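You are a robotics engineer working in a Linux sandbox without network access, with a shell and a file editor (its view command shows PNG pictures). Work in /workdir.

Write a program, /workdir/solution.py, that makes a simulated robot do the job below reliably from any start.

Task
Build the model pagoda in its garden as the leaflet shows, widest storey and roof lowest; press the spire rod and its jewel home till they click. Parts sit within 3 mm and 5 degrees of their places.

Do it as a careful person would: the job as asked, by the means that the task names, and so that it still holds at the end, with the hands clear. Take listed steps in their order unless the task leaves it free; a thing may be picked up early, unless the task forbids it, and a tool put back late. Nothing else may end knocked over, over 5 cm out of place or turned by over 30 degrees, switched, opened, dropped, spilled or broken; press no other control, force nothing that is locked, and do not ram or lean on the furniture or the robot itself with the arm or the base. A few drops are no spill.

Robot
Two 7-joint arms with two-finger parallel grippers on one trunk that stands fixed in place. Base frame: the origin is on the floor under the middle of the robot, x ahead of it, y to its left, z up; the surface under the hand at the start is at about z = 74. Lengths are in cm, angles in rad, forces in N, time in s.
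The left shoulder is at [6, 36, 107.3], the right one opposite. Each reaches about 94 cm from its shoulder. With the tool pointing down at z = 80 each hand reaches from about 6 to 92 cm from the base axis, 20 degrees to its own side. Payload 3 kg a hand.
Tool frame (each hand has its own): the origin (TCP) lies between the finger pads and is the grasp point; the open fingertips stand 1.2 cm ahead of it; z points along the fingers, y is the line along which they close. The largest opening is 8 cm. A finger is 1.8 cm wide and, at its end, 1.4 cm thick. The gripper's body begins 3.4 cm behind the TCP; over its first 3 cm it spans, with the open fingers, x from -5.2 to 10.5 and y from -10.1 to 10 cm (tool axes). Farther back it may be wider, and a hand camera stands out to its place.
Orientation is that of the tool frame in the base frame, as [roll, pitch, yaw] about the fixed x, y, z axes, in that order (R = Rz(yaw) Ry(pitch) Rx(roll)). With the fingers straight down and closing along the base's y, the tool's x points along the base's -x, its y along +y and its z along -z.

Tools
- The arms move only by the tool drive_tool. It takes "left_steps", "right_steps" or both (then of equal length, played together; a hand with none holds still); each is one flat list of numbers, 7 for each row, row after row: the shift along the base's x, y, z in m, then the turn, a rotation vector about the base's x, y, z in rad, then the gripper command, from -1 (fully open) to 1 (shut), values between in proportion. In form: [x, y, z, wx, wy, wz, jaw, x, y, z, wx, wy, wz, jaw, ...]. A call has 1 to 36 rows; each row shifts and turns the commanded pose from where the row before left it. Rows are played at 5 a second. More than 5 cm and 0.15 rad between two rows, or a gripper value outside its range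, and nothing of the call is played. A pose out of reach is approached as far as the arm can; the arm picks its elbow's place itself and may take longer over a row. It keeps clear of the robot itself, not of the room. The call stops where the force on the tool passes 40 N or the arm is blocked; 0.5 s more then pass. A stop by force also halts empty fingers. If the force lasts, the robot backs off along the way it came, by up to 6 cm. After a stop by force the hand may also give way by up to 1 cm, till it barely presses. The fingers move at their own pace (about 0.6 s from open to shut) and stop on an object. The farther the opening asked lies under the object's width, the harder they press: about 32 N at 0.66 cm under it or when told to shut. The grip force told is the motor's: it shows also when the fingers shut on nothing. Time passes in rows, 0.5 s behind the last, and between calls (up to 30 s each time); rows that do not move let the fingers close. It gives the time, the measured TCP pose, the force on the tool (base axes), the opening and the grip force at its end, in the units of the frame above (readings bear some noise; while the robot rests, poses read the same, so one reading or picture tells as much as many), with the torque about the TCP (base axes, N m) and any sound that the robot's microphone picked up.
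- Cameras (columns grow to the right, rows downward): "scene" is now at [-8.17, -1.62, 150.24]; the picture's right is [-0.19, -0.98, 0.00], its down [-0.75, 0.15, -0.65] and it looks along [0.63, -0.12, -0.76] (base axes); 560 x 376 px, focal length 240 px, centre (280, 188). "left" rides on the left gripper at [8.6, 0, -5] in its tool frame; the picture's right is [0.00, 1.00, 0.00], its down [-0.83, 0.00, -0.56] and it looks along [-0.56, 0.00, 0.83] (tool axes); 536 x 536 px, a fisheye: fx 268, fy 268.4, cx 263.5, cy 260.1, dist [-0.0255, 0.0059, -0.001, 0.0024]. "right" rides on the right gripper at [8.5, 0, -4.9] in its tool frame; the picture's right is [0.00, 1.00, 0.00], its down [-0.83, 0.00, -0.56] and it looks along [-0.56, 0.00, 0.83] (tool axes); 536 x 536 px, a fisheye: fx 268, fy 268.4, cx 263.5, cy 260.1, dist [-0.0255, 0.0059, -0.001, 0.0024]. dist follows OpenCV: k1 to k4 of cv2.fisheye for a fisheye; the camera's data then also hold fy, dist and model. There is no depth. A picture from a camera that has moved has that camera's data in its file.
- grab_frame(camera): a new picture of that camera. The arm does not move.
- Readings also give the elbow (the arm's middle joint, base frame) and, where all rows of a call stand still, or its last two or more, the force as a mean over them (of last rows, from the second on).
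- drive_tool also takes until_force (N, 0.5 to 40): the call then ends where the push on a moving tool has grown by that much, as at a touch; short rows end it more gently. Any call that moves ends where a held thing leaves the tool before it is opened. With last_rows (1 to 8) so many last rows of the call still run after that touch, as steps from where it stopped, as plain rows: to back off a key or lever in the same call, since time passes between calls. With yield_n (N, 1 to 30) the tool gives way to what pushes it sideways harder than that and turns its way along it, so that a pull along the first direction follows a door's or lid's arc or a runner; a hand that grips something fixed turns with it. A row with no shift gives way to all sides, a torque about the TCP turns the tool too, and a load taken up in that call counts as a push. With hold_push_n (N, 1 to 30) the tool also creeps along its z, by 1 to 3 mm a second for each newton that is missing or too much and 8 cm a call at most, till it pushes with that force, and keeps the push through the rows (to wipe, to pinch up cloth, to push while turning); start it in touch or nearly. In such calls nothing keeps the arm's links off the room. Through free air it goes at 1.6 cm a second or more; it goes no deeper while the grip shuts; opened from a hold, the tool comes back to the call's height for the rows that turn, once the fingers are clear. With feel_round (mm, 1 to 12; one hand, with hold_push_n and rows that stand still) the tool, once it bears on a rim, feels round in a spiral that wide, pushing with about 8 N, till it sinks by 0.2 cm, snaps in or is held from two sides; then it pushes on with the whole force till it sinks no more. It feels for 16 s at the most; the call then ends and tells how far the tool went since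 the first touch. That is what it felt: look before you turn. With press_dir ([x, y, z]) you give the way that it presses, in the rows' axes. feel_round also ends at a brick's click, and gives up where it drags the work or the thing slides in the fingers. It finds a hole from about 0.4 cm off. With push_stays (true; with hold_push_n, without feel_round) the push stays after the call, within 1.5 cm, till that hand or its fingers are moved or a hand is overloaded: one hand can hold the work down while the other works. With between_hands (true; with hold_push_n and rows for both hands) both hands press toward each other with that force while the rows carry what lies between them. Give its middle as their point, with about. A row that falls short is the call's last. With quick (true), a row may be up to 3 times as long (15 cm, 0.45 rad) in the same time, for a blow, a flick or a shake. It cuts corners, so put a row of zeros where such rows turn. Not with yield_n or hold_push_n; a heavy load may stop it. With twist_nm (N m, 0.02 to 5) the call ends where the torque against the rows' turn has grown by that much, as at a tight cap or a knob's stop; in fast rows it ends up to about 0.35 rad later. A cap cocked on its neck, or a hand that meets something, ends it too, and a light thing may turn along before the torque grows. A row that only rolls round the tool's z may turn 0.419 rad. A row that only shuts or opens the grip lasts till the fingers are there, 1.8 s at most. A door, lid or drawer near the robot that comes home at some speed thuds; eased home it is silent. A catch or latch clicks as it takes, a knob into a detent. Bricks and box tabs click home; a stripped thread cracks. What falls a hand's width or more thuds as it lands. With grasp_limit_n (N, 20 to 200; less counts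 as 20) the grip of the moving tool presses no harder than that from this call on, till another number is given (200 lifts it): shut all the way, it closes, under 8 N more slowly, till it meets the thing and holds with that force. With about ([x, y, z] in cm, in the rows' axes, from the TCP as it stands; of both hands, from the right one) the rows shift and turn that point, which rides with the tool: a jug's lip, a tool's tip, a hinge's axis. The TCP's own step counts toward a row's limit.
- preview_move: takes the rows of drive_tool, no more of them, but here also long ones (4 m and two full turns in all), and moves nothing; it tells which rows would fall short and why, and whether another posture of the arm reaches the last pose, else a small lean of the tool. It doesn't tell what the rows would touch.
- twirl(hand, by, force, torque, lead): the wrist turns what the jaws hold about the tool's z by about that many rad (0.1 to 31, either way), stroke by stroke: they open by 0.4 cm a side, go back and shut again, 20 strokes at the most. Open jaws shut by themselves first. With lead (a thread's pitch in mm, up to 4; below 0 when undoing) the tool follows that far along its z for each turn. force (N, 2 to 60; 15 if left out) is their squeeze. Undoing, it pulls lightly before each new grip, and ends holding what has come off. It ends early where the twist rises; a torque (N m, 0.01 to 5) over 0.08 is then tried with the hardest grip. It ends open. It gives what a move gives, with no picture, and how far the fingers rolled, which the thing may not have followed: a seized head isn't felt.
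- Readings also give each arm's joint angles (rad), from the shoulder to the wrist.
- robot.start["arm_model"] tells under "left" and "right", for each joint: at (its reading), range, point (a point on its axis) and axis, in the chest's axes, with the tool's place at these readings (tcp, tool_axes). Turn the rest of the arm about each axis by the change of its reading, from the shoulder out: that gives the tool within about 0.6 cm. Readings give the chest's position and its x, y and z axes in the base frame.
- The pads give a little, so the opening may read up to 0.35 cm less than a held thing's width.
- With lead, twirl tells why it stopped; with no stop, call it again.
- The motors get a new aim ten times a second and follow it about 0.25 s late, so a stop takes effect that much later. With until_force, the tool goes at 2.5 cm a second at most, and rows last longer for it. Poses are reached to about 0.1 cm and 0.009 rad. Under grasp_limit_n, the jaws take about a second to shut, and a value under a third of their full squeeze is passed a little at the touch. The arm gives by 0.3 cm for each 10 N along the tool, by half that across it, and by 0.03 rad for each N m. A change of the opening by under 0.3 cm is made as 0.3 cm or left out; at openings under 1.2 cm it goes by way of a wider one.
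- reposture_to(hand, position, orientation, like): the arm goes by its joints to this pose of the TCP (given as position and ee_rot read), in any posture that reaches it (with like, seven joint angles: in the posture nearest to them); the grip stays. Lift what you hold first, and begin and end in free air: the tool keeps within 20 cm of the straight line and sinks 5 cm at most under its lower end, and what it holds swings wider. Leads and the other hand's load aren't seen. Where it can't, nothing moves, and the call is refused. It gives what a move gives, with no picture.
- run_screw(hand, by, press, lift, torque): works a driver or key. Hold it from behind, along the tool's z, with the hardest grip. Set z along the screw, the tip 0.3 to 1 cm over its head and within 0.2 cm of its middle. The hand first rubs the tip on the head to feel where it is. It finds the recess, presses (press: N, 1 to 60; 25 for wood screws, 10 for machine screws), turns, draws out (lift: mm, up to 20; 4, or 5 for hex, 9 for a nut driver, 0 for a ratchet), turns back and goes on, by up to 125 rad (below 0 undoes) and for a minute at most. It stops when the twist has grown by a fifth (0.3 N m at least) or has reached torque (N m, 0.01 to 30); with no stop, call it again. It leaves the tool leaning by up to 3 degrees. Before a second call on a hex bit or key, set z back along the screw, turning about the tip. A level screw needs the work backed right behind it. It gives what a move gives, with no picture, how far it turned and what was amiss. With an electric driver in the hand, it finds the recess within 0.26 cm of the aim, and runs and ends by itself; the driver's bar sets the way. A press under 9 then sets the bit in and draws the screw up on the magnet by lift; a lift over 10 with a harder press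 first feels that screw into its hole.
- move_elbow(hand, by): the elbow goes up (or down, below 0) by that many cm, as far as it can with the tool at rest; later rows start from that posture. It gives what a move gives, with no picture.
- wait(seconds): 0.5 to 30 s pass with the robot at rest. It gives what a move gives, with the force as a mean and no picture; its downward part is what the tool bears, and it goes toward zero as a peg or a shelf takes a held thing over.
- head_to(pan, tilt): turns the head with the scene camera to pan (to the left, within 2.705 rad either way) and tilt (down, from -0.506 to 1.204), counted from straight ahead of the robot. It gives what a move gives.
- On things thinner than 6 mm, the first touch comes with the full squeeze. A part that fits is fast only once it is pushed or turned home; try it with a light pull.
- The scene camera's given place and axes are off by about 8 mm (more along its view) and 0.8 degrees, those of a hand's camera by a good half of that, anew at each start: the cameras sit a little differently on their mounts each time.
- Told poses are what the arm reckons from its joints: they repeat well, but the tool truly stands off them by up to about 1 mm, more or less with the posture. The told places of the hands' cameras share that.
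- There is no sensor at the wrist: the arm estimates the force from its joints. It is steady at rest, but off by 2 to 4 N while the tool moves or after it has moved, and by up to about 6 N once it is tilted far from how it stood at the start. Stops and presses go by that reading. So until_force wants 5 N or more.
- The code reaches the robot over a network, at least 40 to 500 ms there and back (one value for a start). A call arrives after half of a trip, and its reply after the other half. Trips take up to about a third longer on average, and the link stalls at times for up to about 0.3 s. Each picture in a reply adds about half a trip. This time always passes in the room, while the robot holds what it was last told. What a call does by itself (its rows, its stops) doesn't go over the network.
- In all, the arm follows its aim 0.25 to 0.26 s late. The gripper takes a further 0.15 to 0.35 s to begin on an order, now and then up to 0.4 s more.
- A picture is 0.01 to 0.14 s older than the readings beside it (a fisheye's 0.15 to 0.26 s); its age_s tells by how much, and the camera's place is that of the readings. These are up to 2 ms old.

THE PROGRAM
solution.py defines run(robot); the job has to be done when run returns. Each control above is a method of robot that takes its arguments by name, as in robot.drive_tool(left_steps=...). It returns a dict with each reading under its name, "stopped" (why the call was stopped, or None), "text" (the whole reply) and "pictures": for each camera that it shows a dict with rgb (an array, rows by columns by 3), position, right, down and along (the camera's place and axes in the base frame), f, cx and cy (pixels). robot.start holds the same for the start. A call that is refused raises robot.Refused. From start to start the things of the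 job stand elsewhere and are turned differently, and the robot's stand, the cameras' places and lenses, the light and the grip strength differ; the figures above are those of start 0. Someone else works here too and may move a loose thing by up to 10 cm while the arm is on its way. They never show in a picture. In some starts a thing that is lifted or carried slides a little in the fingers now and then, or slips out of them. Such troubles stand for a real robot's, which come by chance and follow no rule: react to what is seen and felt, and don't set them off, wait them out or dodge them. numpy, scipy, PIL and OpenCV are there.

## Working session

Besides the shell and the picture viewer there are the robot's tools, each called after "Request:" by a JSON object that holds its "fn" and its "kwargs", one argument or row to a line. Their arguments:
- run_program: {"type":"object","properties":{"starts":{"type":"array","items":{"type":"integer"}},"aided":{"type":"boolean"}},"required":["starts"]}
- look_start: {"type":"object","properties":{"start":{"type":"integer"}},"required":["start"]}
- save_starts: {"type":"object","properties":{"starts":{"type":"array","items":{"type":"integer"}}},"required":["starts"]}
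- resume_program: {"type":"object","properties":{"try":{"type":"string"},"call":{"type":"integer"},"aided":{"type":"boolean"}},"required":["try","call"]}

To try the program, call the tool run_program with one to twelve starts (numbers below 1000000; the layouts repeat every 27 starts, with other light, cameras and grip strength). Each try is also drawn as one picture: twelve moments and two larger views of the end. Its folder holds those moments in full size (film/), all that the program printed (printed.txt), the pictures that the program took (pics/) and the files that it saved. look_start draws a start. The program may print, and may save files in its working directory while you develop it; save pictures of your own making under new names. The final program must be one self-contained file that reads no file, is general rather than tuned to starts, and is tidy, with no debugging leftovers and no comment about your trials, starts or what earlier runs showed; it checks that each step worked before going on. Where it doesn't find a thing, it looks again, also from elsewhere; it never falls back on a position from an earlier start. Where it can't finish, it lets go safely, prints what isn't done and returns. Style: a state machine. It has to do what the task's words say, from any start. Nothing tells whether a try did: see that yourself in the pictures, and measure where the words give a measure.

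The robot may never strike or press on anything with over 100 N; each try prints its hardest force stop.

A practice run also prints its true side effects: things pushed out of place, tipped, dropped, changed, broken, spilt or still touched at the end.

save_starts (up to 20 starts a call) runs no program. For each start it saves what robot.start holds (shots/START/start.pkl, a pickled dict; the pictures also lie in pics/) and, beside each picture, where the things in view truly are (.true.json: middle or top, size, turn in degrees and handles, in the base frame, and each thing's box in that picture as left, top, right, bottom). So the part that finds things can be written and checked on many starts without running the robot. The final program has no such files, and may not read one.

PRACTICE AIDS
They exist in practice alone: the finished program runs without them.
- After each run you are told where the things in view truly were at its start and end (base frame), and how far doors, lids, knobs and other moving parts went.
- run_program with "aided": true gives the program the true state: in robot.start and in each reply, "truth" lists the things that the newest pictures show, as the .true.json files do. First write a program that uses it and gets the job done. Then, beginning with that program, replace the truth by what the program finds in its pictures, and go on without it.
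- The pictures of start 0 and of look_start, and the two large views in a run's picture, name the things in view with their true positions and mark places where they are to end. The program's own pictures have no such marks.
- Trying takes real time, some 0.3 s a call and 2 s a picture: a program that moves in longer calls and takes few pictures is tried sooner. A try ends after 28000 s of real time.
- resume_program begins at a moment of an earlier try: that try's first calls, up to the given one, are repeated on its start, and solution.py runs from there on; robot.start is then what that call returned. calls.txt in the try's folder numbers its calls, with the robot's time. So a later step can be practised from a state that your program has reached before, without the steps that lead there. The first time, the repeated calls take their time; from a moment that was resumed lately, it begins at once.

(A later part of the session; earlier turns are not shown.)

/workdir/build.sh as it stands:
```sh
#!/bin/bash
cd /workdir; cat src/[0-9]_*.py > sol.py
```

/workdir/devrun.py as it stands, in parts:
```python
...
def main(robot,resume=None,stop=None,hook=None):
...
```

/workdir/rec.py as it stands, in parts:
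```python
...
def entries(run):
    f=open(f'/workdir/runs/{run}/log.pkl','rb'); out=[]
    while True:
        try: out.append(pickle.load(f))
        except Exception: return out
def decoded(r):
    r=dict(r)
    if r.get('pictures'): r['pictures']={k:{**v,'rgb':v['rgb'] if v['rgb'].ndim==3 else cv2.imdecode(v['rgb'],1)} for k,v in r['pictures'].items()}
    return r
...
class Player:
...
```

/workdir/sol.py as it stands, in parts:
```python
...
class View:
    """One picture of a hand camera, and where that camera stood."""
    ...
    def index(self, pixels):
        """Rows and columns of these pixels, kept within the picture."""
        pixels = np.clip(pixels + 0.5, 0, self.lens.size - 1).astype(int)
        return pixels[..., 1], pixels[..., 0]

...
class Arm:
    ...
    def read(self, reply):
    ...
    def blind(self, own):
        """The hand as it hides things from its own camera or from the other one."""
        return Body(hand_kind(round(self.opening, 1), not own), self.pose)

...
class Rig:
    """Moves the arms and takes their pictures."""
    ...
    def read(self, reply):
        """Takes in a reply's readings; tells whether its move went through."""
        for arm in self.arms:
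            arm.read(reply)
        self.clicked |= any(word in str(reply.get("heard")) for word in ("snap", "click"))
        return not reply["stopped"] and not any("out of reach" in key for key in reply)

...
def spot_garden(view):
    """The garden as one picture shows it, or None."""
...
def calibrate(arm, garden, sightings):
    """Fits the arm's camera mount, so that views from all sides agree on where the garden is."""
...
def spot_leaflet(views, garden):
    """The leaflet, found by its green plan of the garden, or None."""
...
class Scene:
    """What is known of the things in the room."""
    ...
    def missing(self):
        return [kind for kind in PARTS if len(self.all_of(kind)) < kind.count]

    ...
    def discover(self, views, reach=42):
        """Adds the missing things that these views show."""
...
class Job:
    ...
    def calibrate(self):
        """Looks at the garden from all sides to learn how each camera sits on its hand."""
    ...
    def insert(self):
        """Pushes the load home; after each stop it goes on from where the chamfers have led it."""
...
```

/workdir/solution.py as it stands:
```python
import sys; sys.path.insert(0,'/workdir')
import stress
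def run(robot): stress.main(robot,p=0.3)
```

```bash
cd /workdir && cat rec.py; cat devrun.py; cat stress.py; cat replay.py; cat brief.py; ls v | head -80; ls runs | tail -40
```

```text
"""dev only: records the robot's replies, and plays them back"""
import pickle,copy,cv2,glob,re,numpy as np
class Recorder:
    def __init__(s,robot):
        s.robot=robot; s.start=robot.start; s.Refused=robot.Refused; s.f=open('log.pkl','wb'); pickle.dump(('start',{},robot.start),s.f); s.n=0; s.last=robot.start; s.truth=robot.start.get('truth')
    def __getattr__(s,name):
        def call(**kw):
            try: r=getattr(s.robot,name)(**kw)
            except s.Refused as e:
                pickle.dump((name,kw,e.args),s.f); s.f.flush(); raise
            s.n+=1; q=dict(r)
            if 't' in r: s.last=r
            if r.get('pictures'): q['pictures']={k:{**v,'rgb':cv2.imencode('.png',v['rgb'],[cv2.IMWRITE_PNG_COMPRESSION,1])[1]} for k,v in r['pictures'].items()}; s.truth=r.get('truth')
            pickle.dump((name,kw,q),s.f); s.f.flush(); return r
        return call
def entries(run):
    f=open(f'/workdir/runs/{run}/log.pkl','rb'); out=[]
    while True:
        try: out.append(pickle.load(f))
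        except Exception: return out
def decoded(r):
    r=dict(r)
    if r.get('pictures'): r['pictures']={k:{**v,'rgb':v['rgb'] if v['rgb'].ndim==3 else cv2.imdecode(v['rgb'],1)} for k,v in r['pictures'].items()}
    return r
class End(BaseException): pass
class Player:
    class Refused(Exception): pass
    def __init__(s,run,stop=10**9): s.log=entries(run); s.start=s.last=s.log[0][2]; s.n=0; s.stop=stop; s.truth=None
    def __getattr__(s,name):
        def call(**kw):
            s.n+=1
            if s.n>=min(len(s.log),s.stop): raise End('end of log')
            n,k,r=s.log[s.n]
            if n!=name: raise End(f'call {s.n}: {name} instead of {n}')
            if isinstance(r,tuple): raise s.Refused(*r)
            if 't' in r: s.last=r
            if r.get('pictures'): s.truth=r.get('truth')
            return decoded(r)
        return call
def views(run):
    import sol
    p=Player(run); rig=sol.Rig(p); out=[]
    for i,(n,k,r) in enumerate(p.log):
        if n=='grab_frame' and k['camera']!='scene':
            p.n=i-1; v=rig.look(rig.arms[k['camera']=='left']); v.call=i; v.truth=r.get('truth'); out.append(v)
        elif isinstance(r,dict) and 'left_position' in r: rig.read(r)
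    return rig,out
"""dev only: runs the state machine with logs, checkpoints and sheets"""
import pickle,time,os,sys,io,traceback,json
import sol,dbg
from sol import *
from rec import Recorder
KINDS={k.name:k for k in PARTS+[GARDEN,RACK,LEAFLET]}
class P(pickle.Pickler):
    def persistent_id(s,o):
        if isinstance(o,Kind) and o.name in KINDS: return ('kind',o.name)
        if isinstance(o,Lens): return ('lens',o.side)
        if type(o).__name__ in('Recorder','Player','Traced'): return ('robot',0)
        if isinstance(o,View): return ('view',0)
def load_job(path,robot):
    lenses=pickle.load(open(os.path.dirname(path)+'/lenses.pkl','rb'))
    class U(pickle.Unpickler):
        def persistent_load(s,p):
            if p[0]=='lens':
                l=Lens({**lenses[p[1]],'rgb':np.zeros((536,536,3))}); l.side=p[1]; return l
            return KINDS[p[1]] if p[0]=='kind' else robot if p[0]=='robot' else None
    job,name,n=U(open(path,'rb')).load()
    for a in job.rig.arms: a.__dict__.setdefault('park_joints',a.solve(a.park[None])[0][0]); a.__dict__.setdefault('squeeze',30)
    job.scene.__dict__.setdefault('handled',set())
    return job,name,n,lenses
def log(*a):
    with open('trace.txt','a') as f: print(*a,file=f)
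def f2(v,n=2): return ' '.join(f'{x:.{n}f}' for x in np.ravel(v))
def off(m): return f2(m[:3,3])+' / '+f2(turn_between(np.eye(4),m)/DEGREE,1)
def main(robot,resume=None,stop=None,hook=None):
    robot=Recorder(robot)
    if resume:
        job,name,robot.n,lenses=load_job(resume,robot); state=getattr(job,name); open('resumed','w')
    else:
        job=Job(robot); state=job.find_garden
        lenses={a.side:{k:v for k,v in robot.start['pictures'][a.side].items() if k!='rgb'} for a in job.rig.arms}
        for a in job.rig.arms: a.lens.side=a.side
    pickle.dump(lenses,open('lenses.pkl','wb'))
    import devhooks; devhooks.install(job,robot,log)
    t0=time.time()
    while state:
        name=state.__name__
        if name not in('find_garden','calibrate','survey'): P(open(f'job_{robot.n}_{name}.pkl','wb')).dump((job,name,robot.n))
        log(f'[{robot.n}] t{robot.last.get("t",0):.0f} cpu{time.process_time():.0f} {name}',devhooks.describe(job,name))
        if stop and stop(job,name): break
        try: state=(hook and hook(job,name)) or state()
        except Exception:
            log(traceback.format_exc()); print('CRASH',traceback.format_exc()[-400:]); break
    print('built',sum(bool(s.body) for s in job.slots),'tries',''.join(str(min(9,s.tries)) for s in job.slots),f'cpu {time.process_time():.0f} real {time.time()-t0:.0f}')
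"""dev only: lets go of parts at random places, to test the recovery"""
import devrun,sol
from sol import *
from devhooks import f2
from devrun import log
def main(robot,p=0.4,**kw):
    rng=np.random.default_rng(int(abs(robot.start['left_position'][0])*1000)+kw.pop('seed',0)); seen=set(); flag=[]
    orig=Rig.drive
    def drive(rig,arm,poses,**guard):
        if not(flag and arm.load and len(poses)>8): return orig(rig,arm,poses,**guard)
        flag.clear(); k=int(rng.uniform(0.25,0.92)*len(poses)); asked=arm.asked
        head=poses[:max(k-24,0)]
        if head: orig(rig,arm,head)
        a,b=poses[len(head):k],poses[k:k+4]
        rows=rows_for(arm.aim,a,asked)+rows_for(a[-1],b,min(arm.width+2,8))
        r=rig.robot.drive_tool(**{arm.side+'_steps':rows}); rig.read(r); arm.aim=arm.pose
        rig.set_jaws(arm,asked); rig.robot.wait(seconds=1)
        t=rig.robot.grab_frame(camera=arm.side).get('truth') or []
        word=arm.load.kind.name.split(); near=[(x['centre'],x['tilt']) for x in t if all(w in x['name'].split() for w in word)]
        log(f'   DROP {k}/{len(poses)} from {f2((b[1]@arm.grip)[:3,3],0)} truth {near}'.replace(', ',' '))
        return False
    Rig.drive=drive
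    def hook(job,name):
        if name=='carry' and job.transfer.slot and job.slots.index(job.slot) not in seen:
            seen.add(job.slots.index(job.slot))
            if rng.random()<p: flag.append(1)
        elif name!='carry': flag.clear()
    devrun.main(robot,hook=hook,**kw)
"""dev only: a job from a checkpoint, fed from the log"""
import glob,os,sys
from dbg import *
import rec,devrun
from devhooks import off,f2
LOGS={}
def at(run,n,name='*'):
    if run not in LOGS: LOGS.clear(); LOGS[run]=rec.Player(run)
    p=LOGS[run]
    job,name,n,_=devrun.load_job(glob.glob(f'/workdir/runs/{run}/job_{n}_{name}.pkl')[0],p)
    first=min(int(os.path.basename(f).split('_')[1]) for f in glob.glob(f'/workdir/runs/{run}/job_*.pkl'))
    p.base=first if p.log[1][0]!='grab_frame' or first!=65 and os.path.exists(f'/workdir/runs/{run}/resumed') else 0
    p.base=first if os.path.exists(f'/workdir/runs/{run}/resumed') else 0
    p.n=n-p.base
    return job,p
def skip_to(job,p,n):
    """feeds the readings up to call n"""
    while p.n+p.base<n:
        p.n+=1; r=p.log[p.n][2]
        if isinstance(r,dict) and 'left_position' in r: job.rig.read(r)
def checkpoints(run,name): return sorted(int(os.path.basename(f).split('_')[1]) for f in glob.glob(f'/workdir/runs/{run}/job_*_{name}.pkl'))
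"""one line a part"""
import sys,re,glob
def brief(path):
    out=[]; cur=''
    for l in open(path):
        l=l.rstrip()
        m=re.match(r'\[(\d+)\] t(\d+) cpu(\d+) (\w+) ?(.*)',l)
        if m:
            n,t,c,st,rest=m.groups()
            if st=='approach': out.append(cur); cur=f'{n} t{t} '+re.sub(r' y\S+| w\S+','',rest[4:])
            elif st=='choose' and rest: cur+=' | '+rest
            elif st=='align' and rest: cur+=' '+rest.replace('observer ','').replace('rise','r')
            elif st in('search','recover','take_back','back_off','finish','press','press_top'): cur+=f' {st.upper()}@{n} {rest}'
        elif 'STOP' in l: cur+=' S'+re.search(r'STOP (?:miss )?\S+ \S+ (\S+)',l).group(1)+(' !'+l[l.index('stopped'):][:90] if 'stopped' in l else '')
        elif 'travel failed' in l: cur+=' TF'+(' !'+l[l.index('stopped'):][:80] if 'stopped' in l else '')
        elif 'joint' not in l and 'creep' not in l: cur+=' '+l.strip()[-150:]
        if 'snap' in l or 'click' in l: cur+=' SNAP'
    out=out+[cur]
    if '-a' not in sys.argv: out=[o for o in out if re.search(r'VIA|@\d+ (?!$)|RECOVER|TAKE|BACK|TOP|TF|!|Error',re.sub(r'(PRESS|FINISH)@\d+','',o)) or '|' not in o or odd(o)]
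    return '\n'.join(out)
def odd(o):
    m=re.search(r'miss (\S+) (\S+) (\S+) (\d+)d ax (\S+) (\S+) q(\S+)',o); v=list(map(float,m.groups()))
    return max(map(abs,v[:3]+v[4:6]))>0.17 or v[3]>2 or v[6]<0.45 or 'd68' in o
if __name__=='__main__':
  for r in [a for a in sys.argv[1:] if a!='-a']:
    for d in sorted(glob.glob(f'/workdir/runs/{r}*')): print('#####',d[14:],brief(d+'/trace.txt'))
a.png
a1.png
a1.py
a2.png
a2.py
a3.py
a4.py
a5.py
a6.py
a6.txt
a6_11.png
a6_12.png
a6_13.png
a6_14.png
a6_21.png
a6_8.png
a6b.txt
a7.py
a8.py
a9.py
b.png
b1.py
b2.py
b2a.txt
b2b.txt
b3.py
b4.py
c1.py
c2.py
c3.py
c4.py
d1.py
drops.py
e1.py
e10.py
e11.py
e12.py
e13.py
e14.py
e2.py
e3.py
e4.py
e5.py
e6.py
e7.py
e8.py
e9.py
held.pkl
lefts0.png
lefts1.png
lefts2.png
r0.png
rights0.png
rights1.png
rights2.png
s1.py
s2.py
s3.py
s4.py
s5.py
s6.py
scene_11.pkl
scene_12.pkl
scene_13.pkl
scene_14.pkl
scene_21.pkl
scene_8.pkl
scenes0.png
scenes1.png
scenes2.png
show.py
treepose.pkl
018_start0
018_start1
018_start2
018_start3
018_start4
018_start5
018_start6
018_start7
018_start9
019_start1
020_start1
021_start1
021_start2
021_start4
021_start7
022_start27
022_start30
022_start31
022_start32
022_start33
022_start35
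022_start36
022_start37
023_start38
023_start39
023_start40
023_start41
023_start42
023_start43
023_start44
023_start45
023_start46
023_start47
023_start48
023_start49
024_start45
025_start45
026_start45
027_start45
028_start45
```

```bash
cd /workdir && export PYTHONPATH=$PYTHONPATH:. && mkdir -p old && cat src_023/[0-9]_*.py > old/sol.py && cat > v/g1.py <<'E'
import sys,time
if sys.argv[1]=='old': sys.path.insert(0,'/workdir/old')
import sol,rec
from sol import *
print(sol.__file__)
for run in sys.argv[2:]:
    p=rec.Player(run); rig=Rig(p); views=[]
    end=min(int(l[1:l.index(']')]) for l in open(f'runs/{run}/trace.txt') if l.startswith('[') and ' choose' in l)
    grabs=[]
    for i,(n,k,r) in enumerate(p.log[:end+1]):
        if n=='grab_frame':
            arm=rig.arms[k['camera']=='left']; grabs.append((arm,rec.decoded(r)['pictures'][arm.side],[e.blind(e is arm) for e in rig.arms]))
        elif isinstance(r,dict) and 'left_position' in r: rig.read(r)
    mk=lambda g: View(g[1],g[0],g[2])
    t=time.time()
    first=len(grabs)-18
    garden=spot_garden(mk(grabs[first-1])); scene=Scene(garden)
    for k in 0,1:
        vs=[mk(g) for g in grabs[first+5*k:first+5*k+5]]
        calibrate(vs[0].arm,garden,[(v,s) for v in vs if (s:=spot_garden(v))]); views+=vs
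    views+=[mk(g) for g in grabs[first+10:]]
    scene.bodies+=filter(None,[spot_leaflet(views,garden)]); scene.discover(views)
    print(run,len(grabs),len(scene.bodies),[k.name for k in scene.missing()],round(time.time()-t))
E
(python3 v/g1.py old 023_start38 023_start41 023_start44 & python3 v/g1.py new 023_start38 023_start41 023_start44; wait)
```

```text
/workdir/old/sol.py
/workdir/sol.pyTraceback (most recent call last):
  File "/workdir/v/g1.py", line 20, in <module>
    calibrate(vs[0].arm,garden,[(v,s) for v in vs if (s:=spot_garden(v))]); views+=vs
              ~~^^^
IndexError: list index out of range
Traceback (most recent call last):
  File "/workdir/v/g1.py", line 20, in <module>
    calibrate(vs[0].arm,garden,[(v,s) for v in vs if (s:=spot_garden(v))]); views+=vs
              ~~^^^
IndexError: list index out of range
```

```bash
cd /workdir && export PYTHONPATH=$PYTHONPATH:. && head -8 runs/023_start38/trace.txt | cut -c1-300; python3 - <<'E'
import rec
l=rec.entries('023_start38')
print([(i,n,k.get('camera')) for i,(n,k,r) in enumerate(l[:80]) if n=='grab_frame'])
E
```

```text
[0] t0 cpu1 find_garden 
[5] t5 cpu1 calibrate 
   [16] travel failed left calls 0 63 -23 88 
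   [16] travel failed left calls 0 59 -22 88 
[33] t52 cpu5 survey 
   [50] travel failed left calls 0 73 -12 94 
[56] t79 cpu36 choose 
[56] t79 cpu36 search missing ['lantern']
[(5, 'grab_frame', 'right'), (10, 'grab_frame', 'left'), (13, 'grab_frame', 'left'), (16, 'grab_frame', 'left'), (21, 'grab_frame', 'right'), (24, 'grab_frame', 'right'), (27, 'grab_frame', 'right'), (30, 'grab_frame', 'right'), (33, 'grab_frame', 'right'), (36, 'grab_frame', 'right'), (39, 'grab_frame', 'right'), (42, 'grab_frame', 'right'), (45, 'grab_frame', 'right'), (50, 'grab_frame', 'left'), (53, 'grab_frame', 'left'), (56, 'grab_frame', 'left'), (59, 'grab_frame', 'left'), (64, 'grab_frame', 'right'), (67, 'grab_frame', 'right'), (70, 'grab_frame', 'right'), (75, 'grab_frame', 'left')]
```

```bash
cd /workdir && export PYTHONPATH=$PYTHONPATH:. && cat > v/g1.py <<'E'
import sys,time
if sys.argv[1]=='old': sys.path.insert(0,'/workdir/old')
import sol,rec
from sol import *
for run in sys.argv[2:]:
    p=rec.Player(run); rig=Rig(p); views=[]
    mark=lambda w: min(int(l[1:l.index(']')]) for l in open(f'runs/{run}/trace.txt') if l.startswith('[') and w in l)
    c,s,end=mark(' calibrate'),mark(' survey'),mark(' choose')
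    grabs={}
    for i,(n,k,r) in enumerate(p.log[:end+1]):
        if n=='grab_frame':
            arm=rig.arms[k['camera']=='left']; grabs[i]=(arm,rec.decoded(r)['pictures'][arm.side],[e.blind(e is arm) for e in rig.arms])
        elif isinstance(r,dict) and 'left_position' in r: rig.read(r)
    mk=lambda g: View(g[1],g[0],g[2])
    t=time.time()
    garden=spot_garden(mk(grabs[c])); scene=Scene(garden)
    for arm in rig.arms[::-1]:
        vs=[mk(g) for i,g in grabs.items() if c<i<=s and g[0] is arm]
        calibrate(arm,garden,[(v,x) for v in vs if (x:=spot_garden(v))]); views+=vs
    views+=[mk(g) for i,g in grabs.items() if i>s]
    scene.bodies+=filter(None,[spot_leaflet(views,garden)]); scene.discover(views)
    print(sys.argv[1],run,len(grabs),len(scene.bodies),[k.name for k in scene.missing()],round(time.time()-t))
E
(python3 v/g1.py old 023_start38 023_start41 023_start44 & python3 v/g1.py new 023_start38 023_start41 023_start44; wait)
```

```text
new 023_start38 16 20 ['lantern'] 24
new 023_start41 19 21 [] 26
new 023_start44 19 21 [] 24
old 023_start38 16 20 ['lantern'] 25
old 023_start41 19 21 [] 27
old 023_start44 19 21 [] 24
```

```bash
cd /workdir && ./build.sh && cp sol.py solution.py
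```

```text
(no output)
```

Request:
{"fn": "run_program", "kwargs": {
  "starts": [50,51]
}}

```text
start 50: the program ran to its end; ended at 1012 s after 516 calls; force stops 0; side effects: none; picture: runs/029_start50/film.png
truly, at the start (base frame, cm): widest pagoda storey middle [69.4, 8.8, 75.1], turned 6.0 degrees; widest pagoda roof middle [56.8, -56.8, 75.4], turned 101.0 degrees; wide pagoda storey middle [61.9, -3.3, 75.1], turned 35.0 degrees; wide pagoda roof middle [69.2, -41.2, 75.4], turned -87.0 degrees; middling pagoda storey middle [68.7, 27.6, 75.1], turned -155.0 degrees; middling pagoda roof middle [42.6, -32.7, 75.4], turned -164.0 degrees; narrow pagoda storey middle [86.4, -3.3, 75.1], turned 115.0 degrees; narrow pagoda roof middle [77.5, -58.8, 75.4], turned 7.0 degrees; narrowest pagoda storey middle [42.6, -0.8, 75.1], turned -12.0 degrees; narrowest pagoda roof middle [82.0, -27.5, 76.0], turned -102.0 degrees; model lantern middle [86.9, -10.8, 76.3], turned -34.0 degrees; model lantern middle [49.5, 20.3, 76.3], turned -140.0 degrees; model tree middle [83.9, 23.4, 78.1], turned 116.0 degrees; model stair middle [59.7, 7.0, 75.0], turned -31.0 degrees; spire dome middle [80.6, -15.5, 74.6], turned 130.0 degrees; ring stack middle [84.8, 5.4, 75.7], turned 141.0 degrees
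truly, at the end (base frame, cm): widest pagoda storey middle [67.4, -20.0, 77.7], turned 90.0 degrees; widest pagoda roof middle [67.4, -20.0, 79.5], turned -180.0 degrees; wide pagoda storey middle [67.4, -20.0, 81.0], turned 90.0 degrees; wide pagoda roof middle [67.4, -20.0, 82.8], turned 0.0 degrees; middling pagoda storey middle [67.4, -20.0, 84.3], turned 90.0 degrees; middling pagoda roof middle [67.3, -20.0, 86.1], turned -180.0 degrees; narrow pagoda storey middle [86.4, -3.3, 75.1], turned 115.0 degrees; narrow pagoda roof middle [77.5, -58.8, 75.4], turned 7.0 degrees; narrowest pagoda storey middle [42.6, -0.8, 75.1], turned -12.0 degrees; narrowest pagoda roof middle [82.0, -27.5, 76.0], turned -102.0 degrees; model lantern middle [59.6, -15.5, 77.1], turned 90.0 degrees; model lantern middle [59.6, -24.5, 77.1], turned -90.0 degrees; model tree middle [69.3, -11.6, 78.8], turned -179.0 degrees; model stair middle [62.0, -20.0, 75.6], turned -90.0 degrees; spire dome middle [55.5, -42.5, 74.6], turned 168.0 degrees; ring stack middle [48.2, 10.0, 75.7], turned -23.0 degrees
Not done: narrow storey, narrow roof, narrowest storey, narrowest roof, rod, dome, ring stack, jewel

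start 51: the program ran to its end; ended at 1423 s after 693 calls; force stops 0; side effects: none; picture: runs/029_start51/film.png
truly, at the start (base frame, cm): widest pagoda storey middle [48.1, -5.0, 75.1], turned -113.0 degrees; widest pagoda roof middle [45.5, -60.5, 75.4], turned -78.0 degrees; wide pagoda storey middle [45.8, -37.2, 75.1], turned -57.0 degrees; wide pagoda roof middle [75.0, -48.1, 75.4], turned -166.0 degrees; middling pagoda storey middle [63.7, -3.3, 75.1], turned 155.0 degrees; middling pagoda roof middle [59.2, -47.6, 75.4], turned -88.0 degrees; narrow pagoda storey middle [82.9, -13.5, 75.1], turned -118.0 degrees; narrow pagoda roof middle [62.5, -64.3, 75.4], turned 124.0 degrees; narrowest pagoda storey middle [81.2, 6.2, 75.1], turned 86.0 degrees; narrowest pagoda roof middle [74.3, -23.6, 76.0], turned -93.0 degrees; model lantern middle [66.8, 9.7, 76.3], turned 91.0 degrees; model lantern middle [48.6, 10.8, 76.3], turned -54.0 degrees; model tree middle [83.5, -21.3, 78.1], turned 90.0 degrees; model stair middle [84.8, -5.5, 75.0], turned 24.0 degrees; spire dome middle [48.6, -11.9, 74.6], turned -77.0 degrees; ring stack middle [60.7, 13.0, 75.7], turned 92.0 degrees
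truly, at the end (base frame, cm): widest pagoda roof middle [62.4, -25.0, 79.5], turned 0.0 degrees; wide pagoda roof middle [62.4, -25.0, 82.8], turned -90.0 degrees; middling pagoda storey middle [62.3, -25.0, 84.3], turned -180.0 degrees; middling pagoda roof middle [62.3, -25.0, 86.1], turned 1.0 degrees; narrow pagoda storey middle [62.3, -25.0, 87.6], turned 91.0 degrees; narrow pagoda roof middle [62.3, -25.0, 89.4], turned 91.0 degrees; narrowest pagoda storey middle [62.3, -24.9, 90.9], turned 1.0 degrees; narrowest pagoda roof middle [62.3, -24.9, 93.3], turned -179.0 degrees; model lantern middle [54.5, -29.5, 77.1], turned 90.0 degrees; model lantern middle [54.5, -20.4, 77.1], turned 0.0 degrees; model tree middle [64.3, -16.6, 78.8], turned 90.0 degrees; model stair middle [56.9, -24.9, 75.6], turned -89.0 degrees; spire dome middle [62.3, -24.9, 95.9], turned 20.0 degrees; ring stack middle [62.3, -24.9, 98.2], turned -122.0 degrees; spire jewel middle [62.3, -24.9, 101.3], turned -78.0 degrees
```

View /workdir/runs/029_start50/film.png

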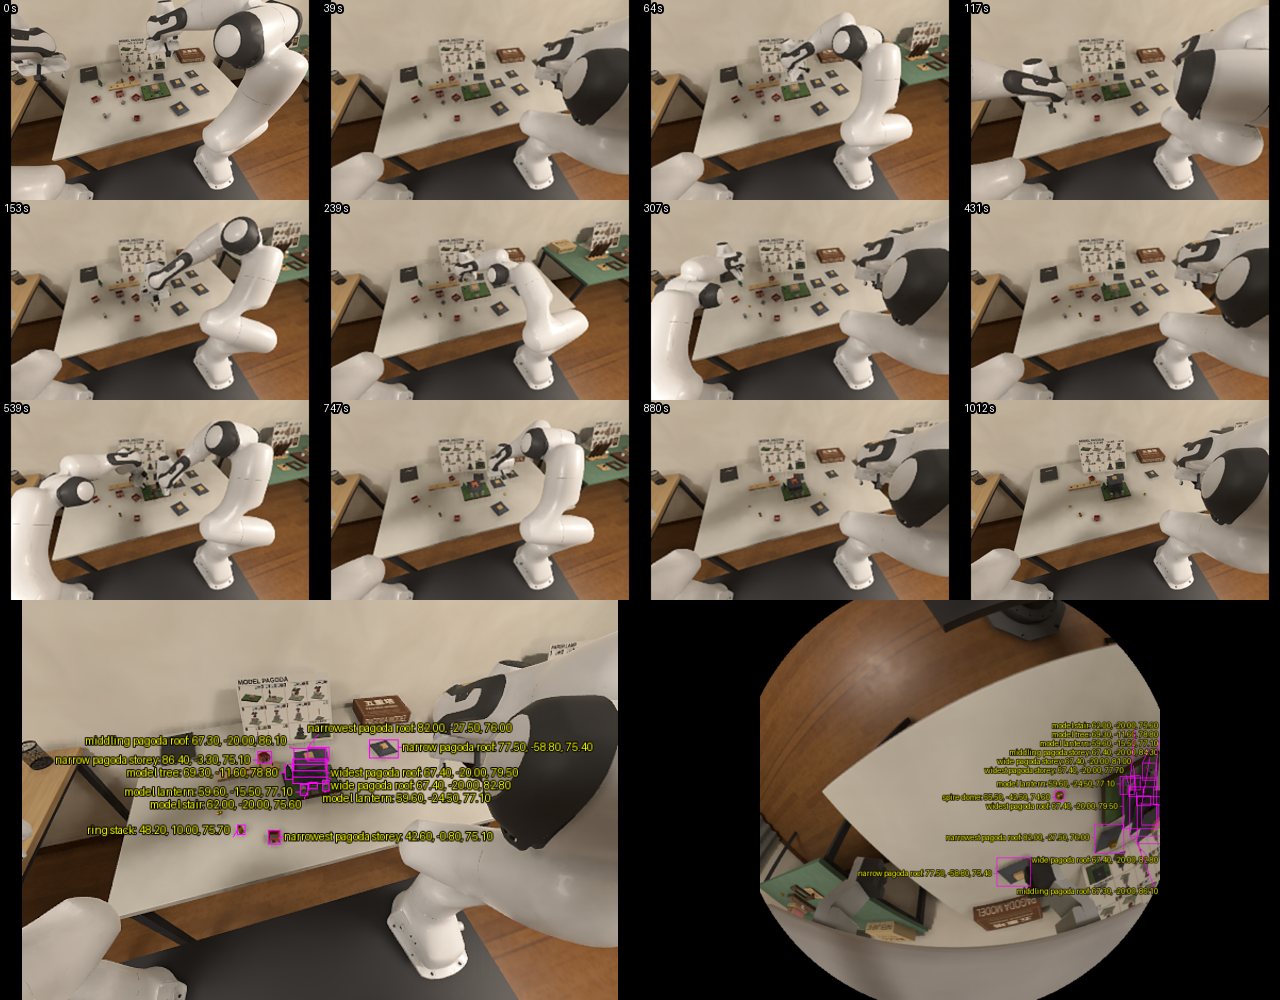

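```bash
cd /workdir && ls runs/029_start50 runs/029_start50/pics | tail -30; tail -130 runs/029_start50/calls.txt | cut -c1-140 | awk '{print $1,$2,$3,$4,$5,$6}' | tr '\n' ';' | cut -c1-5000; cat devhooks.py
```

```text
494_right.json
494_right.png
502_right.json
502_right.png
511_right.json
511_right.png
512_left.json
512_left.png
517_right.json
517_right.png
518_left.json
518_left.png
530_right.json
530_right.png
531_left.json
531_left.png
539_left.json
539_left.png
544_right.json
544_right.png
547_right.json
547_right.png
553_right.json
553_right.png
556_right.json
556_right.png
559_right.json
559_right.png
565_right.json
565_right.png
387 768.1 s drive_tool  ;388 768.3 s grab_frame  ;389 768.5 s grab_frame  ;390 772.5 s drive_tool  ;391 773.6 s drive_tool  ;392 774.6 s drive_tool  ;393 775.7 s drive_tool  ;394 775.8 s grab_frame  ;395 776.1 s grab_frame  ;396 779.8 s drive_tool  ;397 780.9 s drive_tool  ;398 781.9 s drive_tool  ;399 783.0 s drive_tool  ;400 785.4 s drive_tool  ;401 786.7 s drive_tool  ;402 787.7 s drive_tool  ;403 788.8 s drive_tool  ;404 789.8 s drive_tool  ;405 791.5 s drive_tool  ;406 793.5 s drive_tool  ;407 793.7 s grab_frame  ;408 793.9 s grab_frame  ;409 796.3 s preview_move  ;410 802.8 s drive_tool  ;411 803.9 s reposture_to  ;412 804.3 s preview_move  ;413 809.1 s drive_tool  ;414 810.5 s reposture_to  ;415 810.6 s preview_move  ;416 815.9 s drive_tool  ;417 816.0 s grab_frame  ;418 817.5 s drive_tool  ;419 820.5 s drive_tool  ;420 822.9 s drive_tool  ;421 825.0 s drive_tool  ;422 825.4 s preview_move  ;423 832.4 s drive_tool  ;424 833.9 s preview_move  ;425 837.9 s drive_tool  ;426 838.1 s grab_frame  ;427 838.3 s grab_frame  ;428 842.7 s drive_tool  ;429 843.7 s drive_tool  ;430 844.8 s drive_tool  ;431 845.8 s drive_tool  ;432 846.0 s grab_frame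  ;433 846.2 s grab_frame  ;434 850.2 s drive_tool  ;435 851.2 s drive_tool  ;436 852.3 s drive_tool  ;437 853.4 s drive_tool  ;438 856.4 s drive_tool  ;439 857.7 s drive_tool  ;440 858.7 s drive_tool  ;441 859.8 s drive_tool  ;442 860.8 s drive_tool  ;443 862.5 s drive_tool  ;444 864.5 s drive_tool  ;445 864.7 s grab_frame  ;446 864.9 s grab_frame  ;447 867.7 s preview_move  ;448 871.7 s drive_tool  ;449 872.1 s preview_move  ;450 879.9 s drive_tool  ;451 880.1 s preview_move  ;452 886.2 s drive_tool  ;453 886.4 s grab_frame  ;454 887.8 s drive_tool  ;455 890.9 s drive_tool  ;456 892.7 s drive_tool  ;457 894.8 s drive_tool  ;458 895.1 s preview_move  ;459 899.5 s drive_tool  ;460 900.1 s preview_move  ;461 906.5 s drive_tool  ;462 906.7 s grab_frame  ;463 906.9 s grab_frame  ;464 911.7 s drive_tool  ;465 912.7 s drive_tool  ;466 913.8 s drive_tool  ;467 914.8 s drive_tool  ;468 915.0 s grab_frame  ;469 915.2 s grab_frame  ;470 919.5 s drive_tool  ;471 920.5 s drive_tool  ;472 921.6 s drive_tool  ;473 922.6 s drive_tool  ;474 925.3 s drive_tool  ;475 926.6 s drive_tool  ;476 927.6 s drive_tool  ;477 928.7 s drive_tool  ;478 930.5 s drive_tool  ;479 932.6 s drive_tool  ;480 932.7 s grab_frame  ;481 932.9 s grab_frame  ;482 935.8 s preview_move  ;483 942.2 s drive_tool  ;484 943.8 s preview_move  ;485 948.6 s drive_tool  ;486 950.0 s reposture_to  ;487 950.2 s preview_move  ;488 955.4 s drive_tool  ;489 955.5 s grab_frame  ;490 956.0 s preview_move  ;491 961.1 s drive_tool  ;492 961.3 s preview_move  ;493 964.5 s drive_tool  ;494 964.7 s grab_frame  ;495 965.1 s preview_move  ;496 967.4 s drive_tool  ;497 967.5 s grab_frame  ;498 970.4 s preview_move  ;499 974.3 s drive_tool  ;500 974.6 s preview_move  ;501 980.0 s drive_tool  ;502 980.2 s grab_frame  ;503 980.6 s preview_move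  ;504 982.3 s drive_tool  ;505 982.4 s grab_frame  ;506 986.1 s preview_move  ;507 993.2 s drive_tool  ;508 993.3 s grab_frame  ;509 996.0 s preview_move  ;510 1000.1 s drive_tool  ;511 1001.8 s reposture_to  ;512 1002.2 s preview_move  ;513 1006.2 s drive_tool  ;514 1006.4 s grab_frame  ;515 1007.8 s preview_move  ;516 1011.9 s drive_tool  ;
import sol,dbg,cv2
from sol import *
def f2(v,n=2): return ' '.join(f'{x:.{n}f}' for x in np.ravel(v))
def off(m): return f2(m[:3,3])+' / '+f2(turn_between(np.eye(4),m)/DEGREE,1)
MISS=[]
def tilt(t): return np.arccos(-t[2,2])/DEGREE
def describe(job,name):
    tr=job.transfer
    if name=='approach':
        pick,place=tr.body.pose@tr.hold,tr.target@tr.hold
        return f'=== {"" if tr.slot else "VIA "}{tr.body.kind.name} {tr.arm.side[0]} c{tr.cost:.1f} w{tr.width:.1f} t{tilt(pick):.0f}/{tilt(place):.0f} y{swing_and_yaw(pick)[1]/DEGREE:.0f}/{swing_and_yaw(place)[1]/DEGREE:.0f} at {f2(tr.body.middle,1)}'
    if name=='grasp': return f'q{tr.body.quality:.2f} at {f2(tr.body.middle)}'
    if name=='carry': return f'open {tr.arm.opening} F{tr.arm.squeeze} spin{tr.arm.spin_support:.2f} yaw{yaw_of(tr.body.pose)/DEGREE:.0f}'
    if name=='search': return 'missing '+str([k.name for k in job.scene.missing()])
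    if name=='align' and not job.looks and not job.pecks:
        o=job.rig.other(tr.arm); d=placed(o.pose,CAMERA)-placed(job.slot.pose,(0,0,job.slot.depth))
        return f'observer az{np.arctan2(d[1],d[0])/DEGREE:.0f} rise{np.arcsin(d[2]/length(d))/DEGREE:.0f} d{length(d):.0f} t{tilt(o.pose):.0f}'
    if name=='choose' and MISS: return MISS.pop()
    return ''
def install(job,robot,log):
    def joint(arm,scene,views,orig=sol.measure_joint):
        slot=job.slot; orig(arm,scene,views); garden,bodies=scene.garden,scene.bodies
        L=arm.load; rel=inverse(alike(L.kind,slot.pose,L.pose))@L.pose
        log(f'   [{robot.n}] joint {off(rel)} grip {off(job.transfer.hold@arm.grip)} q{agreement(L,views,bodies):.2f} base q{agreement(slot.base.body,views,bodies):.2f} drift {f2((inverse(views[1].told@views[1].arm.mount)@views[1].pose)[:3,3])} garden {f2(garden.pose[:3,3])}')
        crop=[L,Body(L.kind,slot.pose)]
        dbg.sheet([dbg.draw(v,[L]+[b for b in bodies if b.built],bodies,380,crop,f'{robot.n} {L.kind.name}',pad=22) for v in views],f'j_{robot.n}.png',2)
    sol.measure_joint=joint
    def seating(body,slot,scene,views,orig=sol.measure_seating):
        m=orig(body,slot,scene,views); MISS.append(f'miss {f2(m[:3,3])} {lean(m)/DEGREE:.0f}d ax {f2((body.pose-slot.place)[:2,3])} q{body.quality:.2f}')
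        if body.quality<0.45 or length(m[:3,3])>0.2: dbg.sheet([dbg.draw(v,[body]+[b for b in scene.bodies if b.built],scene.bodies,380,[body,Body(body.kind,slot.pose)],f'{robot.n} seat',pad=22) for v in views],f'j_{robot.n}.png',2)
        return m
    sol.measure_seating=seating
    def creep(rig,arm,goal,stride=0.45,force=8,orig=Rig.creep):
        ok=orig(rig,arm,goal,stride,force); r=robot.last
        if stride<0.3 or not ok:
            rel=off(inverse(alike(arm.load.kind,job.slot.pose,arm.load.pose))@arm.load.pose) if arm.load and job.transfer.slot else 'miss '+f2(arm.pose[:3,3]-goal[:3,3])
            log(f'   [{robot.n}] creep {"ok" if ok else "STOP"} {rel} F {f2(r[arm.side+"_force"],1)} T {f2(r[arm.side+"_wrist_torque"])} {r.get("heard") or ""} {"" if ok else "" if "as much as was asked" in str(r["stopped"]) else str(r["stopped"])[:110]}')
        return ok
    Rig.creep=creep
    def stray(kind,point,views,others,orig=sol.spot_stray):
        b=orig(kind,point,views,others); log(f'   STRAY@{robot.n} {kind.name} {f2(point,0)} -> {f2(b.middle,1)} {lean(b.pose)/DEGREE:.0f}d q{b.quality:.2f}')
        dbg.sheet([dbg.draw(v,[b],others,380,[b],f'{robot.n} stray',pad=22) for v in views[:2]],f'j_{robot.n}.png',2); return b
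    sol.spot_stray=stray
    def travel(rig,arm,goal,spheres,orig=Rig.travel):
        n=robot.n; ok=orig(rig,arm,goal,spheres)
        if not ok: log(f'   [{robot.n}] travel failed {arm.side} calls {robot.n-n} {f2(goal[:3,3],0)} {robot.last.get("stopped") if robot.n-n>1 else ""}')
        return ok
    Rig.travel=travel
```

```bash
cd /workdir && cat > solution.py <<'E'
import sys; sys.path.insert(0,'/workdir')
import devrun
def run(robot): devrun.main(robot)
E
```

```text
(no output)
```

Request:
{"fn": "run_program", "kwargs": {
  "starts": [50,52,53]
}}

```text
start 50: the program ran to its end; ended at 1008 s after 503 calls; force stops 0; side effects: none; picture: runs/030_start50/film.png
truly, at the start (base frame, cm): widest pagoda storey middle [69.4, 8.8, 75.1], turned 6.0 degrees; widest pagoda roof middle [56.8, -56.8, 75.4], turned 101.0 degrees; wide pagoda storey middle [61.9, -3.3, 75.1], turned 35.0 degrees; wide pagoda roof middle [69.2, -41.2, 75.4], turned -87.0 degrees; middling pagoda storey middle [68.7, 27.6, 75.1], turned -155.0 degrees; middling pagoda roof middle [42.6, -32.7, 75.4], turned -164.0 degrees; narrow pagoda storey middle [86.4, -3.3, 75.1], turned 115.0 degrees; narrow pagoda roof middle [77.5, -58.8, 75.4], turned 7.0 degrees; narrowest pagoda storey middle [42.6, -0.8, 75.1], turned -12.0 degrees; narrowest pagoda roof middle [82.0, -27.5, 76.0], turned -102.0 degrees; model lantern middle [86.9, -10.8, 76.3], turned -34.0 degrees; model lantern middle [49.5, 20.3, 76.3], turned -140.0 degrees; model tree middle [83.9, 23.4, 78.1], turned 116.0 degrees; model stair middle [59.7, 7.0, 75.0], turned -31.0 degrees; spire dome middle [80.6, -15.5, 74.6], turned 130.0 degrees; ring stack middle [84.8, 5.4, 75.7], turned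 141.0 degrees
truly, at the end (base frame, cm): widest pagoda storey middle [67.4, -20.0, 77.7], turned 90.0 degrees; widest pagoda roof middle [67.4, -20.0, 79.5], turned 180.0 degrees; wide pagoda storey middle [67.4, -19.9, 81.0], turned 180.0 degrees; wide pagoda roof middle [67.4, -19.9, 82.8], turned 90.0 degrees; middling pagoda storey middle [67.4, -19.9, 84.3], turned 180.0 degrees; middling pagoda roof middle [67.4, -19.9, 86.1], turned 180.0 degrees; narrow pagoda storey middle [86.4, -3.3, 75.1], turned 115.0 degrees; narrow pagoda roof middle [77.5, -58.8, 75.4], turned 7.0 degrees; narrowest pagoda storey middle [42.6, -0.8, 75.1], turned -12.0 degrees; narrowest pagoda roof middle [82.0, -27.5, 76.0], turned -102.0 degrees; model lantern middle [59.6, -24.5, 77.1], turned -90.0 degrees; model lantern middle [59.6, -15.5, 77.1], turned 180.0 degrees; model tree middle [69.3, -11.6, 78.8], turned 90.0 degrees; model stair middle [61.9, -20.0, 75.6], turned -90.0 degrees; spire dome middle [55.6, -42.5, 74.6], turned 55.0 degrees; ring stack middle [48.1, 9.8, 75.7], turned -29.0 degrees
Not done: narrow storey, narrow roof, narrowest storey, narrowest roof, rod, dome, ring stack, jewel
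built 10 tries 000000000080000000 cpu 146 real 1311

start 52: the program ran to its end; ended at 2072 s after 917 calls; force stops 0; side effects: none; picture: runs/030_start52/film.png
truly, at the start (base frame, cm): widest pagoda storey middle [60.2, 12.1, 75.1], turned -108.0 degrees; widest pagoda roof middle [51.8, -52.5, 75.4], turned -95.0 degrees; wide pagoda storey middle [44.4, 13.2, 75.1], turned 171.0 degrees; wide pagoda roof middle [75.7, -43.0, 75.4], turned 66.0 degrees; middling pagoda storey middle [61.9, 22.2, 75.1], turned -75.0 degrees; middling pagoda roof middle [52.0, -39.4, 75.4], turned -179.0 degrees; narrow pagoda storey middle [83.9, 14.5, 75.1], turned 171.0 degrees; narrow pagoda roof middle [77.5, -63.8, 75.4], turned -62.0 degrees; narrowest pagoda storey middle [42.6, -7.3, 75.1], turned -66.0 degrees; narrowest pagoda roof middle [75.1, -27.6, 76.0], turned 177.0 degrees; model lantern middle [82.2, 24.2, 76.3], turned -110.0 degrees; model lantern middle [74.5, -15.1, 76.3], turned -59.0 degrees; model tree middle [50.1, -0.3, 78.1], turned -151.0 degrees; model stair middle [44.8, 2.8, 75.0], turned 91.0 degrees; spire dome middle [80.8, 6.1, 74.6], turned 72.0 degrees; ring stack middle [45.3, -26.1, 75.7], turned 110.0 degrees
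truly, at the end (base frame, cm): widest pagoda roof middle [62.4, -19.9, 79.5], turned 0.0 degrees; wide pagoda storey middle [62.5, -19.9, 81.0], turned -90.0 degrees; wide pagoda roof middle [62.5, -19.9, 82.8], turned -180.0 degrees; middling pagoda storey middle [62.5, -19.9, 84.3], turned -180.0 degrees; middling pagoda roof middle [62.5, -19.9, 86.1], turned 0.0 degrees; narrow pagoda storey middle [62.5, -19.9, 87.6], turned -180.0 degrees; narrow pagoda roof middle [62.5, -19.9, 89.4], turned -90.0 degrees; narrowest pagoda storey middle [62.5, -19.9, 90.9], turned 0.0 degrees; narrowest pagoda roof middle [62.5, -20.0, 93.3], turned 90.0 degrees; model lantern middle [54.6, -24.5, 77.1], turned -90.0 degrees; model lantern middle [54.6, -15.5, 77.1], turned 1.0 degrees; model tree middle [64.3, -11.6, 78.8], turned 178.0 degrees; model stair middle [57.0, -20.0, 75.6], turned -90.0 degrees; spire dome middle [62.5, -20.0, 95.9], turned 87.0 degrees; ring stack middle [62.5, -19.9, 98.2], turned 173.0 degrees; spire jewel middle [62.5, -20.0, 101.3], turned -40.0 degrees
built 18 tries 101010010000000010 cpu 236 real 2815

start 53: the program ran to its end; ended at 1751 s after 754 calls; force stops 0; side effects: none; picture: runs/030_start53/film.png
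truly, at the start (base frame, cm): widest pagoda storey middle [56.9, 16.5, 75.1], turned 126.0 degrees; widest pagoda roof middle [47.6, -51.1, 75.4], turned -11.0 degrees; wide pagoda storey middle [33.9, -1.6, 75.1], turned 32.0 degrees; wide pagoda roof middle [78.4, -34.0, 75.4], turned 180.0 degrees; middling pagoda storey middle [33.1, 11.5, 75.1], turned -117.0 degrees; middling pagoda roof middle [47.9, -35.2, 75.4], turned -90.0 degrees; narrow pagoda storey middle [59.3, 2.8, 75.1], turned -53.0 degrees; narrow pagoda roof middle [74.7, -52.4, 75.4], turned -174.0 degrees; narrowest pagoda storey middle [62.8, 26.7, 75.1], turned -5.0 degrees; narrowest pagoda roof middle [76.8, -15.0, 76.0], turned -104.0 degrees; model lantern middle [40.6, -9.5, 76.3], turned 10.0 degrees; model lantern middle [84.2, -5.2, 76.3], turned 2.0 degrees; model tree middle [87.0, 19.4, 78.1], turned 4.0 degrees; model stair middle [86.3, 11.7, 75.0], turned 159.0 degrees; spire dome middle [68.3, 12.4, 74.6], turned 97.0 degrees; ring stack middle [85.8, -18.2, 75.7], turned -66.0 degrees
truly, at the end (base frame, cm): widest pagoda roof middle [62.4, -14.9, 79.5], turned 90.0 degrees; wide pagoda roof middle [62.4, -14.9, 82.8], turned -90.0 degrees; middling pagoda storey middle [62.4, -14.9, 84.3], turned -90.0 degrees; middling pagoda roof middle [62.4, -14.8, 86.1], turned 0.0 degrees; narrow pagoda storey middle [62.4, -14.8, 87.6], turned 90.0 degrees; narrow pagoda roof middle [62.4, -14.9, 89.4], turned -90.0 degrees; narrowest pagoda storey middle [62.4, -14.8, 90.9], turned 0.0 degrees; narrowest pagoda roof middle [62.4, -14.8, 93.3], turned -90.0 degrees; model lantern middle [54.6, -10.5, 77.1], turned 0.0 degrees; model lantern middle [54.6, -19.5, 77.1], turned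 -180.0 degrees; model tree middle [64.3, -6.6, 78.8], turned -88.0 degrees; model stair middle [57.0, -15.0, 75.6], turned -90.0 degrees; spire dome middle [62.3, -14.8, 95.9], turned -148.0 degrees; ring stack middle [62.4, -14.8, 98.2], turned -65.0 degrees; spire jewel middle [62.4, -14.8, 101.3], turned 9.0 degrees
built 18 tries 000000010000000000 cpu 245 real 2390
```

```bash
cd /workdir && python3 brief.py 030 | sed 's/\( TF\)\{2,\}/ TFs/g' | cut -c1-420; tail -32 runs/030_start50/trace.txt | cut -c1-200
```

```text
##### 030_start50  TFs
62 t95 VIA lantern r c1.5 t23/23 at 86.9 -10.7 76.4
77 t152 VIA ring stack l c2.0 t23/23 at 84.8 5.3 75.7
95 t202 VIA dome r c1.9 t0/0 at 80.7 -15.4 74.6
112 t257 VIA jewel l c3.0 t15/15 at 85.0 9.5 74.8
433 t870 middling roof r c0.6 t0/0 at 42.5 -32.9 75.4 az75 r12 d22 t44 | miss -0.01 -0.01 0.02 0d ax 0.05 0.07 q0.69 SEARCH@470 missing ['narrow storey'] SEARCH@484 missing ['narrow storey'] TFs SEARCH@492 missing ['narrow storey'] TF SEARCH@495 missing ['narrow storey'] TFs FINISH@501 
##### 030_start52  TF
65 t126 tree l c0.0 t0/0 at 50.1 -0.2 78.2 az-120 r22 d24 t34 S0.74 S0.73 BACK_OFF@92  S0.76 S0.75 BACK_OFF@101  S0.87 S0.69 BACK_OFF@111  S0.88 S0.87 BACK_OFF@120  S0.87 S0.86 BACK_OFF@129  S0.86 S0.86 BACK_OFF@138  S0.82 S0.79 BACK_OFF@145  S0.90 S0.89 BACK_OFF@154  S0.80 S0.80 BACK_OFF@169  S0.86 S0.86 BACK_OFF@178  TAKE_BACK@179  S-0.70
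187 t367 tree r c0.0 t0/0 at 50.2 -0.2 78.2 az150 r22 d24 t34 S0.76 S0.73 BACK_OFF@218  S0.80 S0.76 | miss 0.00 0.01 0.01 0d ax 0.00 0.01 q0.77
269 t542 lantern l c0.0 t0/0 at 82.2 24.2 76.4 TF !stopped in row 7 (left hand): the held thing left the tool; the commanded pose i RECOVER@283 
319 t648 VIA lantern l c3.1 t20/67 at 74.0 22.6 75.1 S0.36
369 t774 widest storey r c0.3 t0/0 at 60.2 12.2 75.1 TF !stopped in row 9 (right hand): the held thing left the tool; the commanded pose  RECOVER@383 
482 t1022 wide roof r c0.0 t0/0 at 75.7 -43.1 75.4 TF !stopped in row 8 (right hand): the held thing left the tool; the commanded pose  RECOVER@493 
809 t1784 ring stack r c0.7 t0/0 at 45.3 -26.2 75.7 TF !stopped in row 21 (right hand): the held thing left the tool; the commanded pose RECOVER@823  SEARCH@826 missing ['ring stack']
829 t1829 VIA ring stack l c1.8 t0/0 at 48.4 -19.8 74.8
##### 030_start53  SEARCH@67 missing ['ring stack']
76 t160 VIA stair l c3.8 t30/30 at 86.2 11.6 75.0 S0.18
94 t211 VIA ring stack r c1.0 t8/8 at 85.9 -18.3 75.7
110 t262 VIA jewel r c1.7 t0/0 at 46.9 -15.7 74.8
358 t839 wide roof r c0.0 t0/0 at 78.5 -34.2 75.4 RECOVER@370 
[484] t964 cpu139 search missing ['narrow storey']
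   [486] travel failed left calls 0 77 -24 90 
   [486] travel failed left calls 0 80 -21 90 
   [486] travel failed left calls 0 73 -24 90 
   [486] travel failed left calls 0 79 -17 90 
   [486] travel failed left calls 0 71 -21 90 
   [486] travel failed left calls 0 73 -16 90 
   [486] travel failed left calls 0 79 -28 96 
   [486] travel failed left calls 0 84 -23 96 
   [486] travel failed left calls 0 72 -28 96 
   [486] travel failed left calls 0 82 -14 96 
   [486] travel failed left calls 0 67 -21 96 
   [486] travel failed left calls 0 72 -12 96 
[492] t979 cpu141 choose 
[492] t979 cpu142 search missing ['narrow storey']
   [492] travel failed right calls 0 85 -21 90 
[495] t990 cpu143 choose 
[495] t990 cpu145 search missing ['narrow storey']
   [498] travel failed left calls 0 77 -19 90 
   [498] travel failed left calls 0 77 -22 90 
   [498] travel failed left calls 0 79 -16 90 
   [498] travel failed left calls 0 81 -25 90 
   [498] travel failed left calls 0 84 -16 90 
   [498] travel failed left calls 0 86 -21 90 
   [498] travel failed left calls 0 73 -17 96 
   [498] travel failed left calls 0 74 -25 96 
   [498] travel failed left calls 0 78 -12 96 
   [498] travel failed left calls 0 82 -28 96 
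   [498] travel failed left calls 0 86 -13 96 
   [498] travel failed left calls 0 89 -22 96 
[501] t1003 cpu146 choose 
[501] t1003 cpu146 finish 
```

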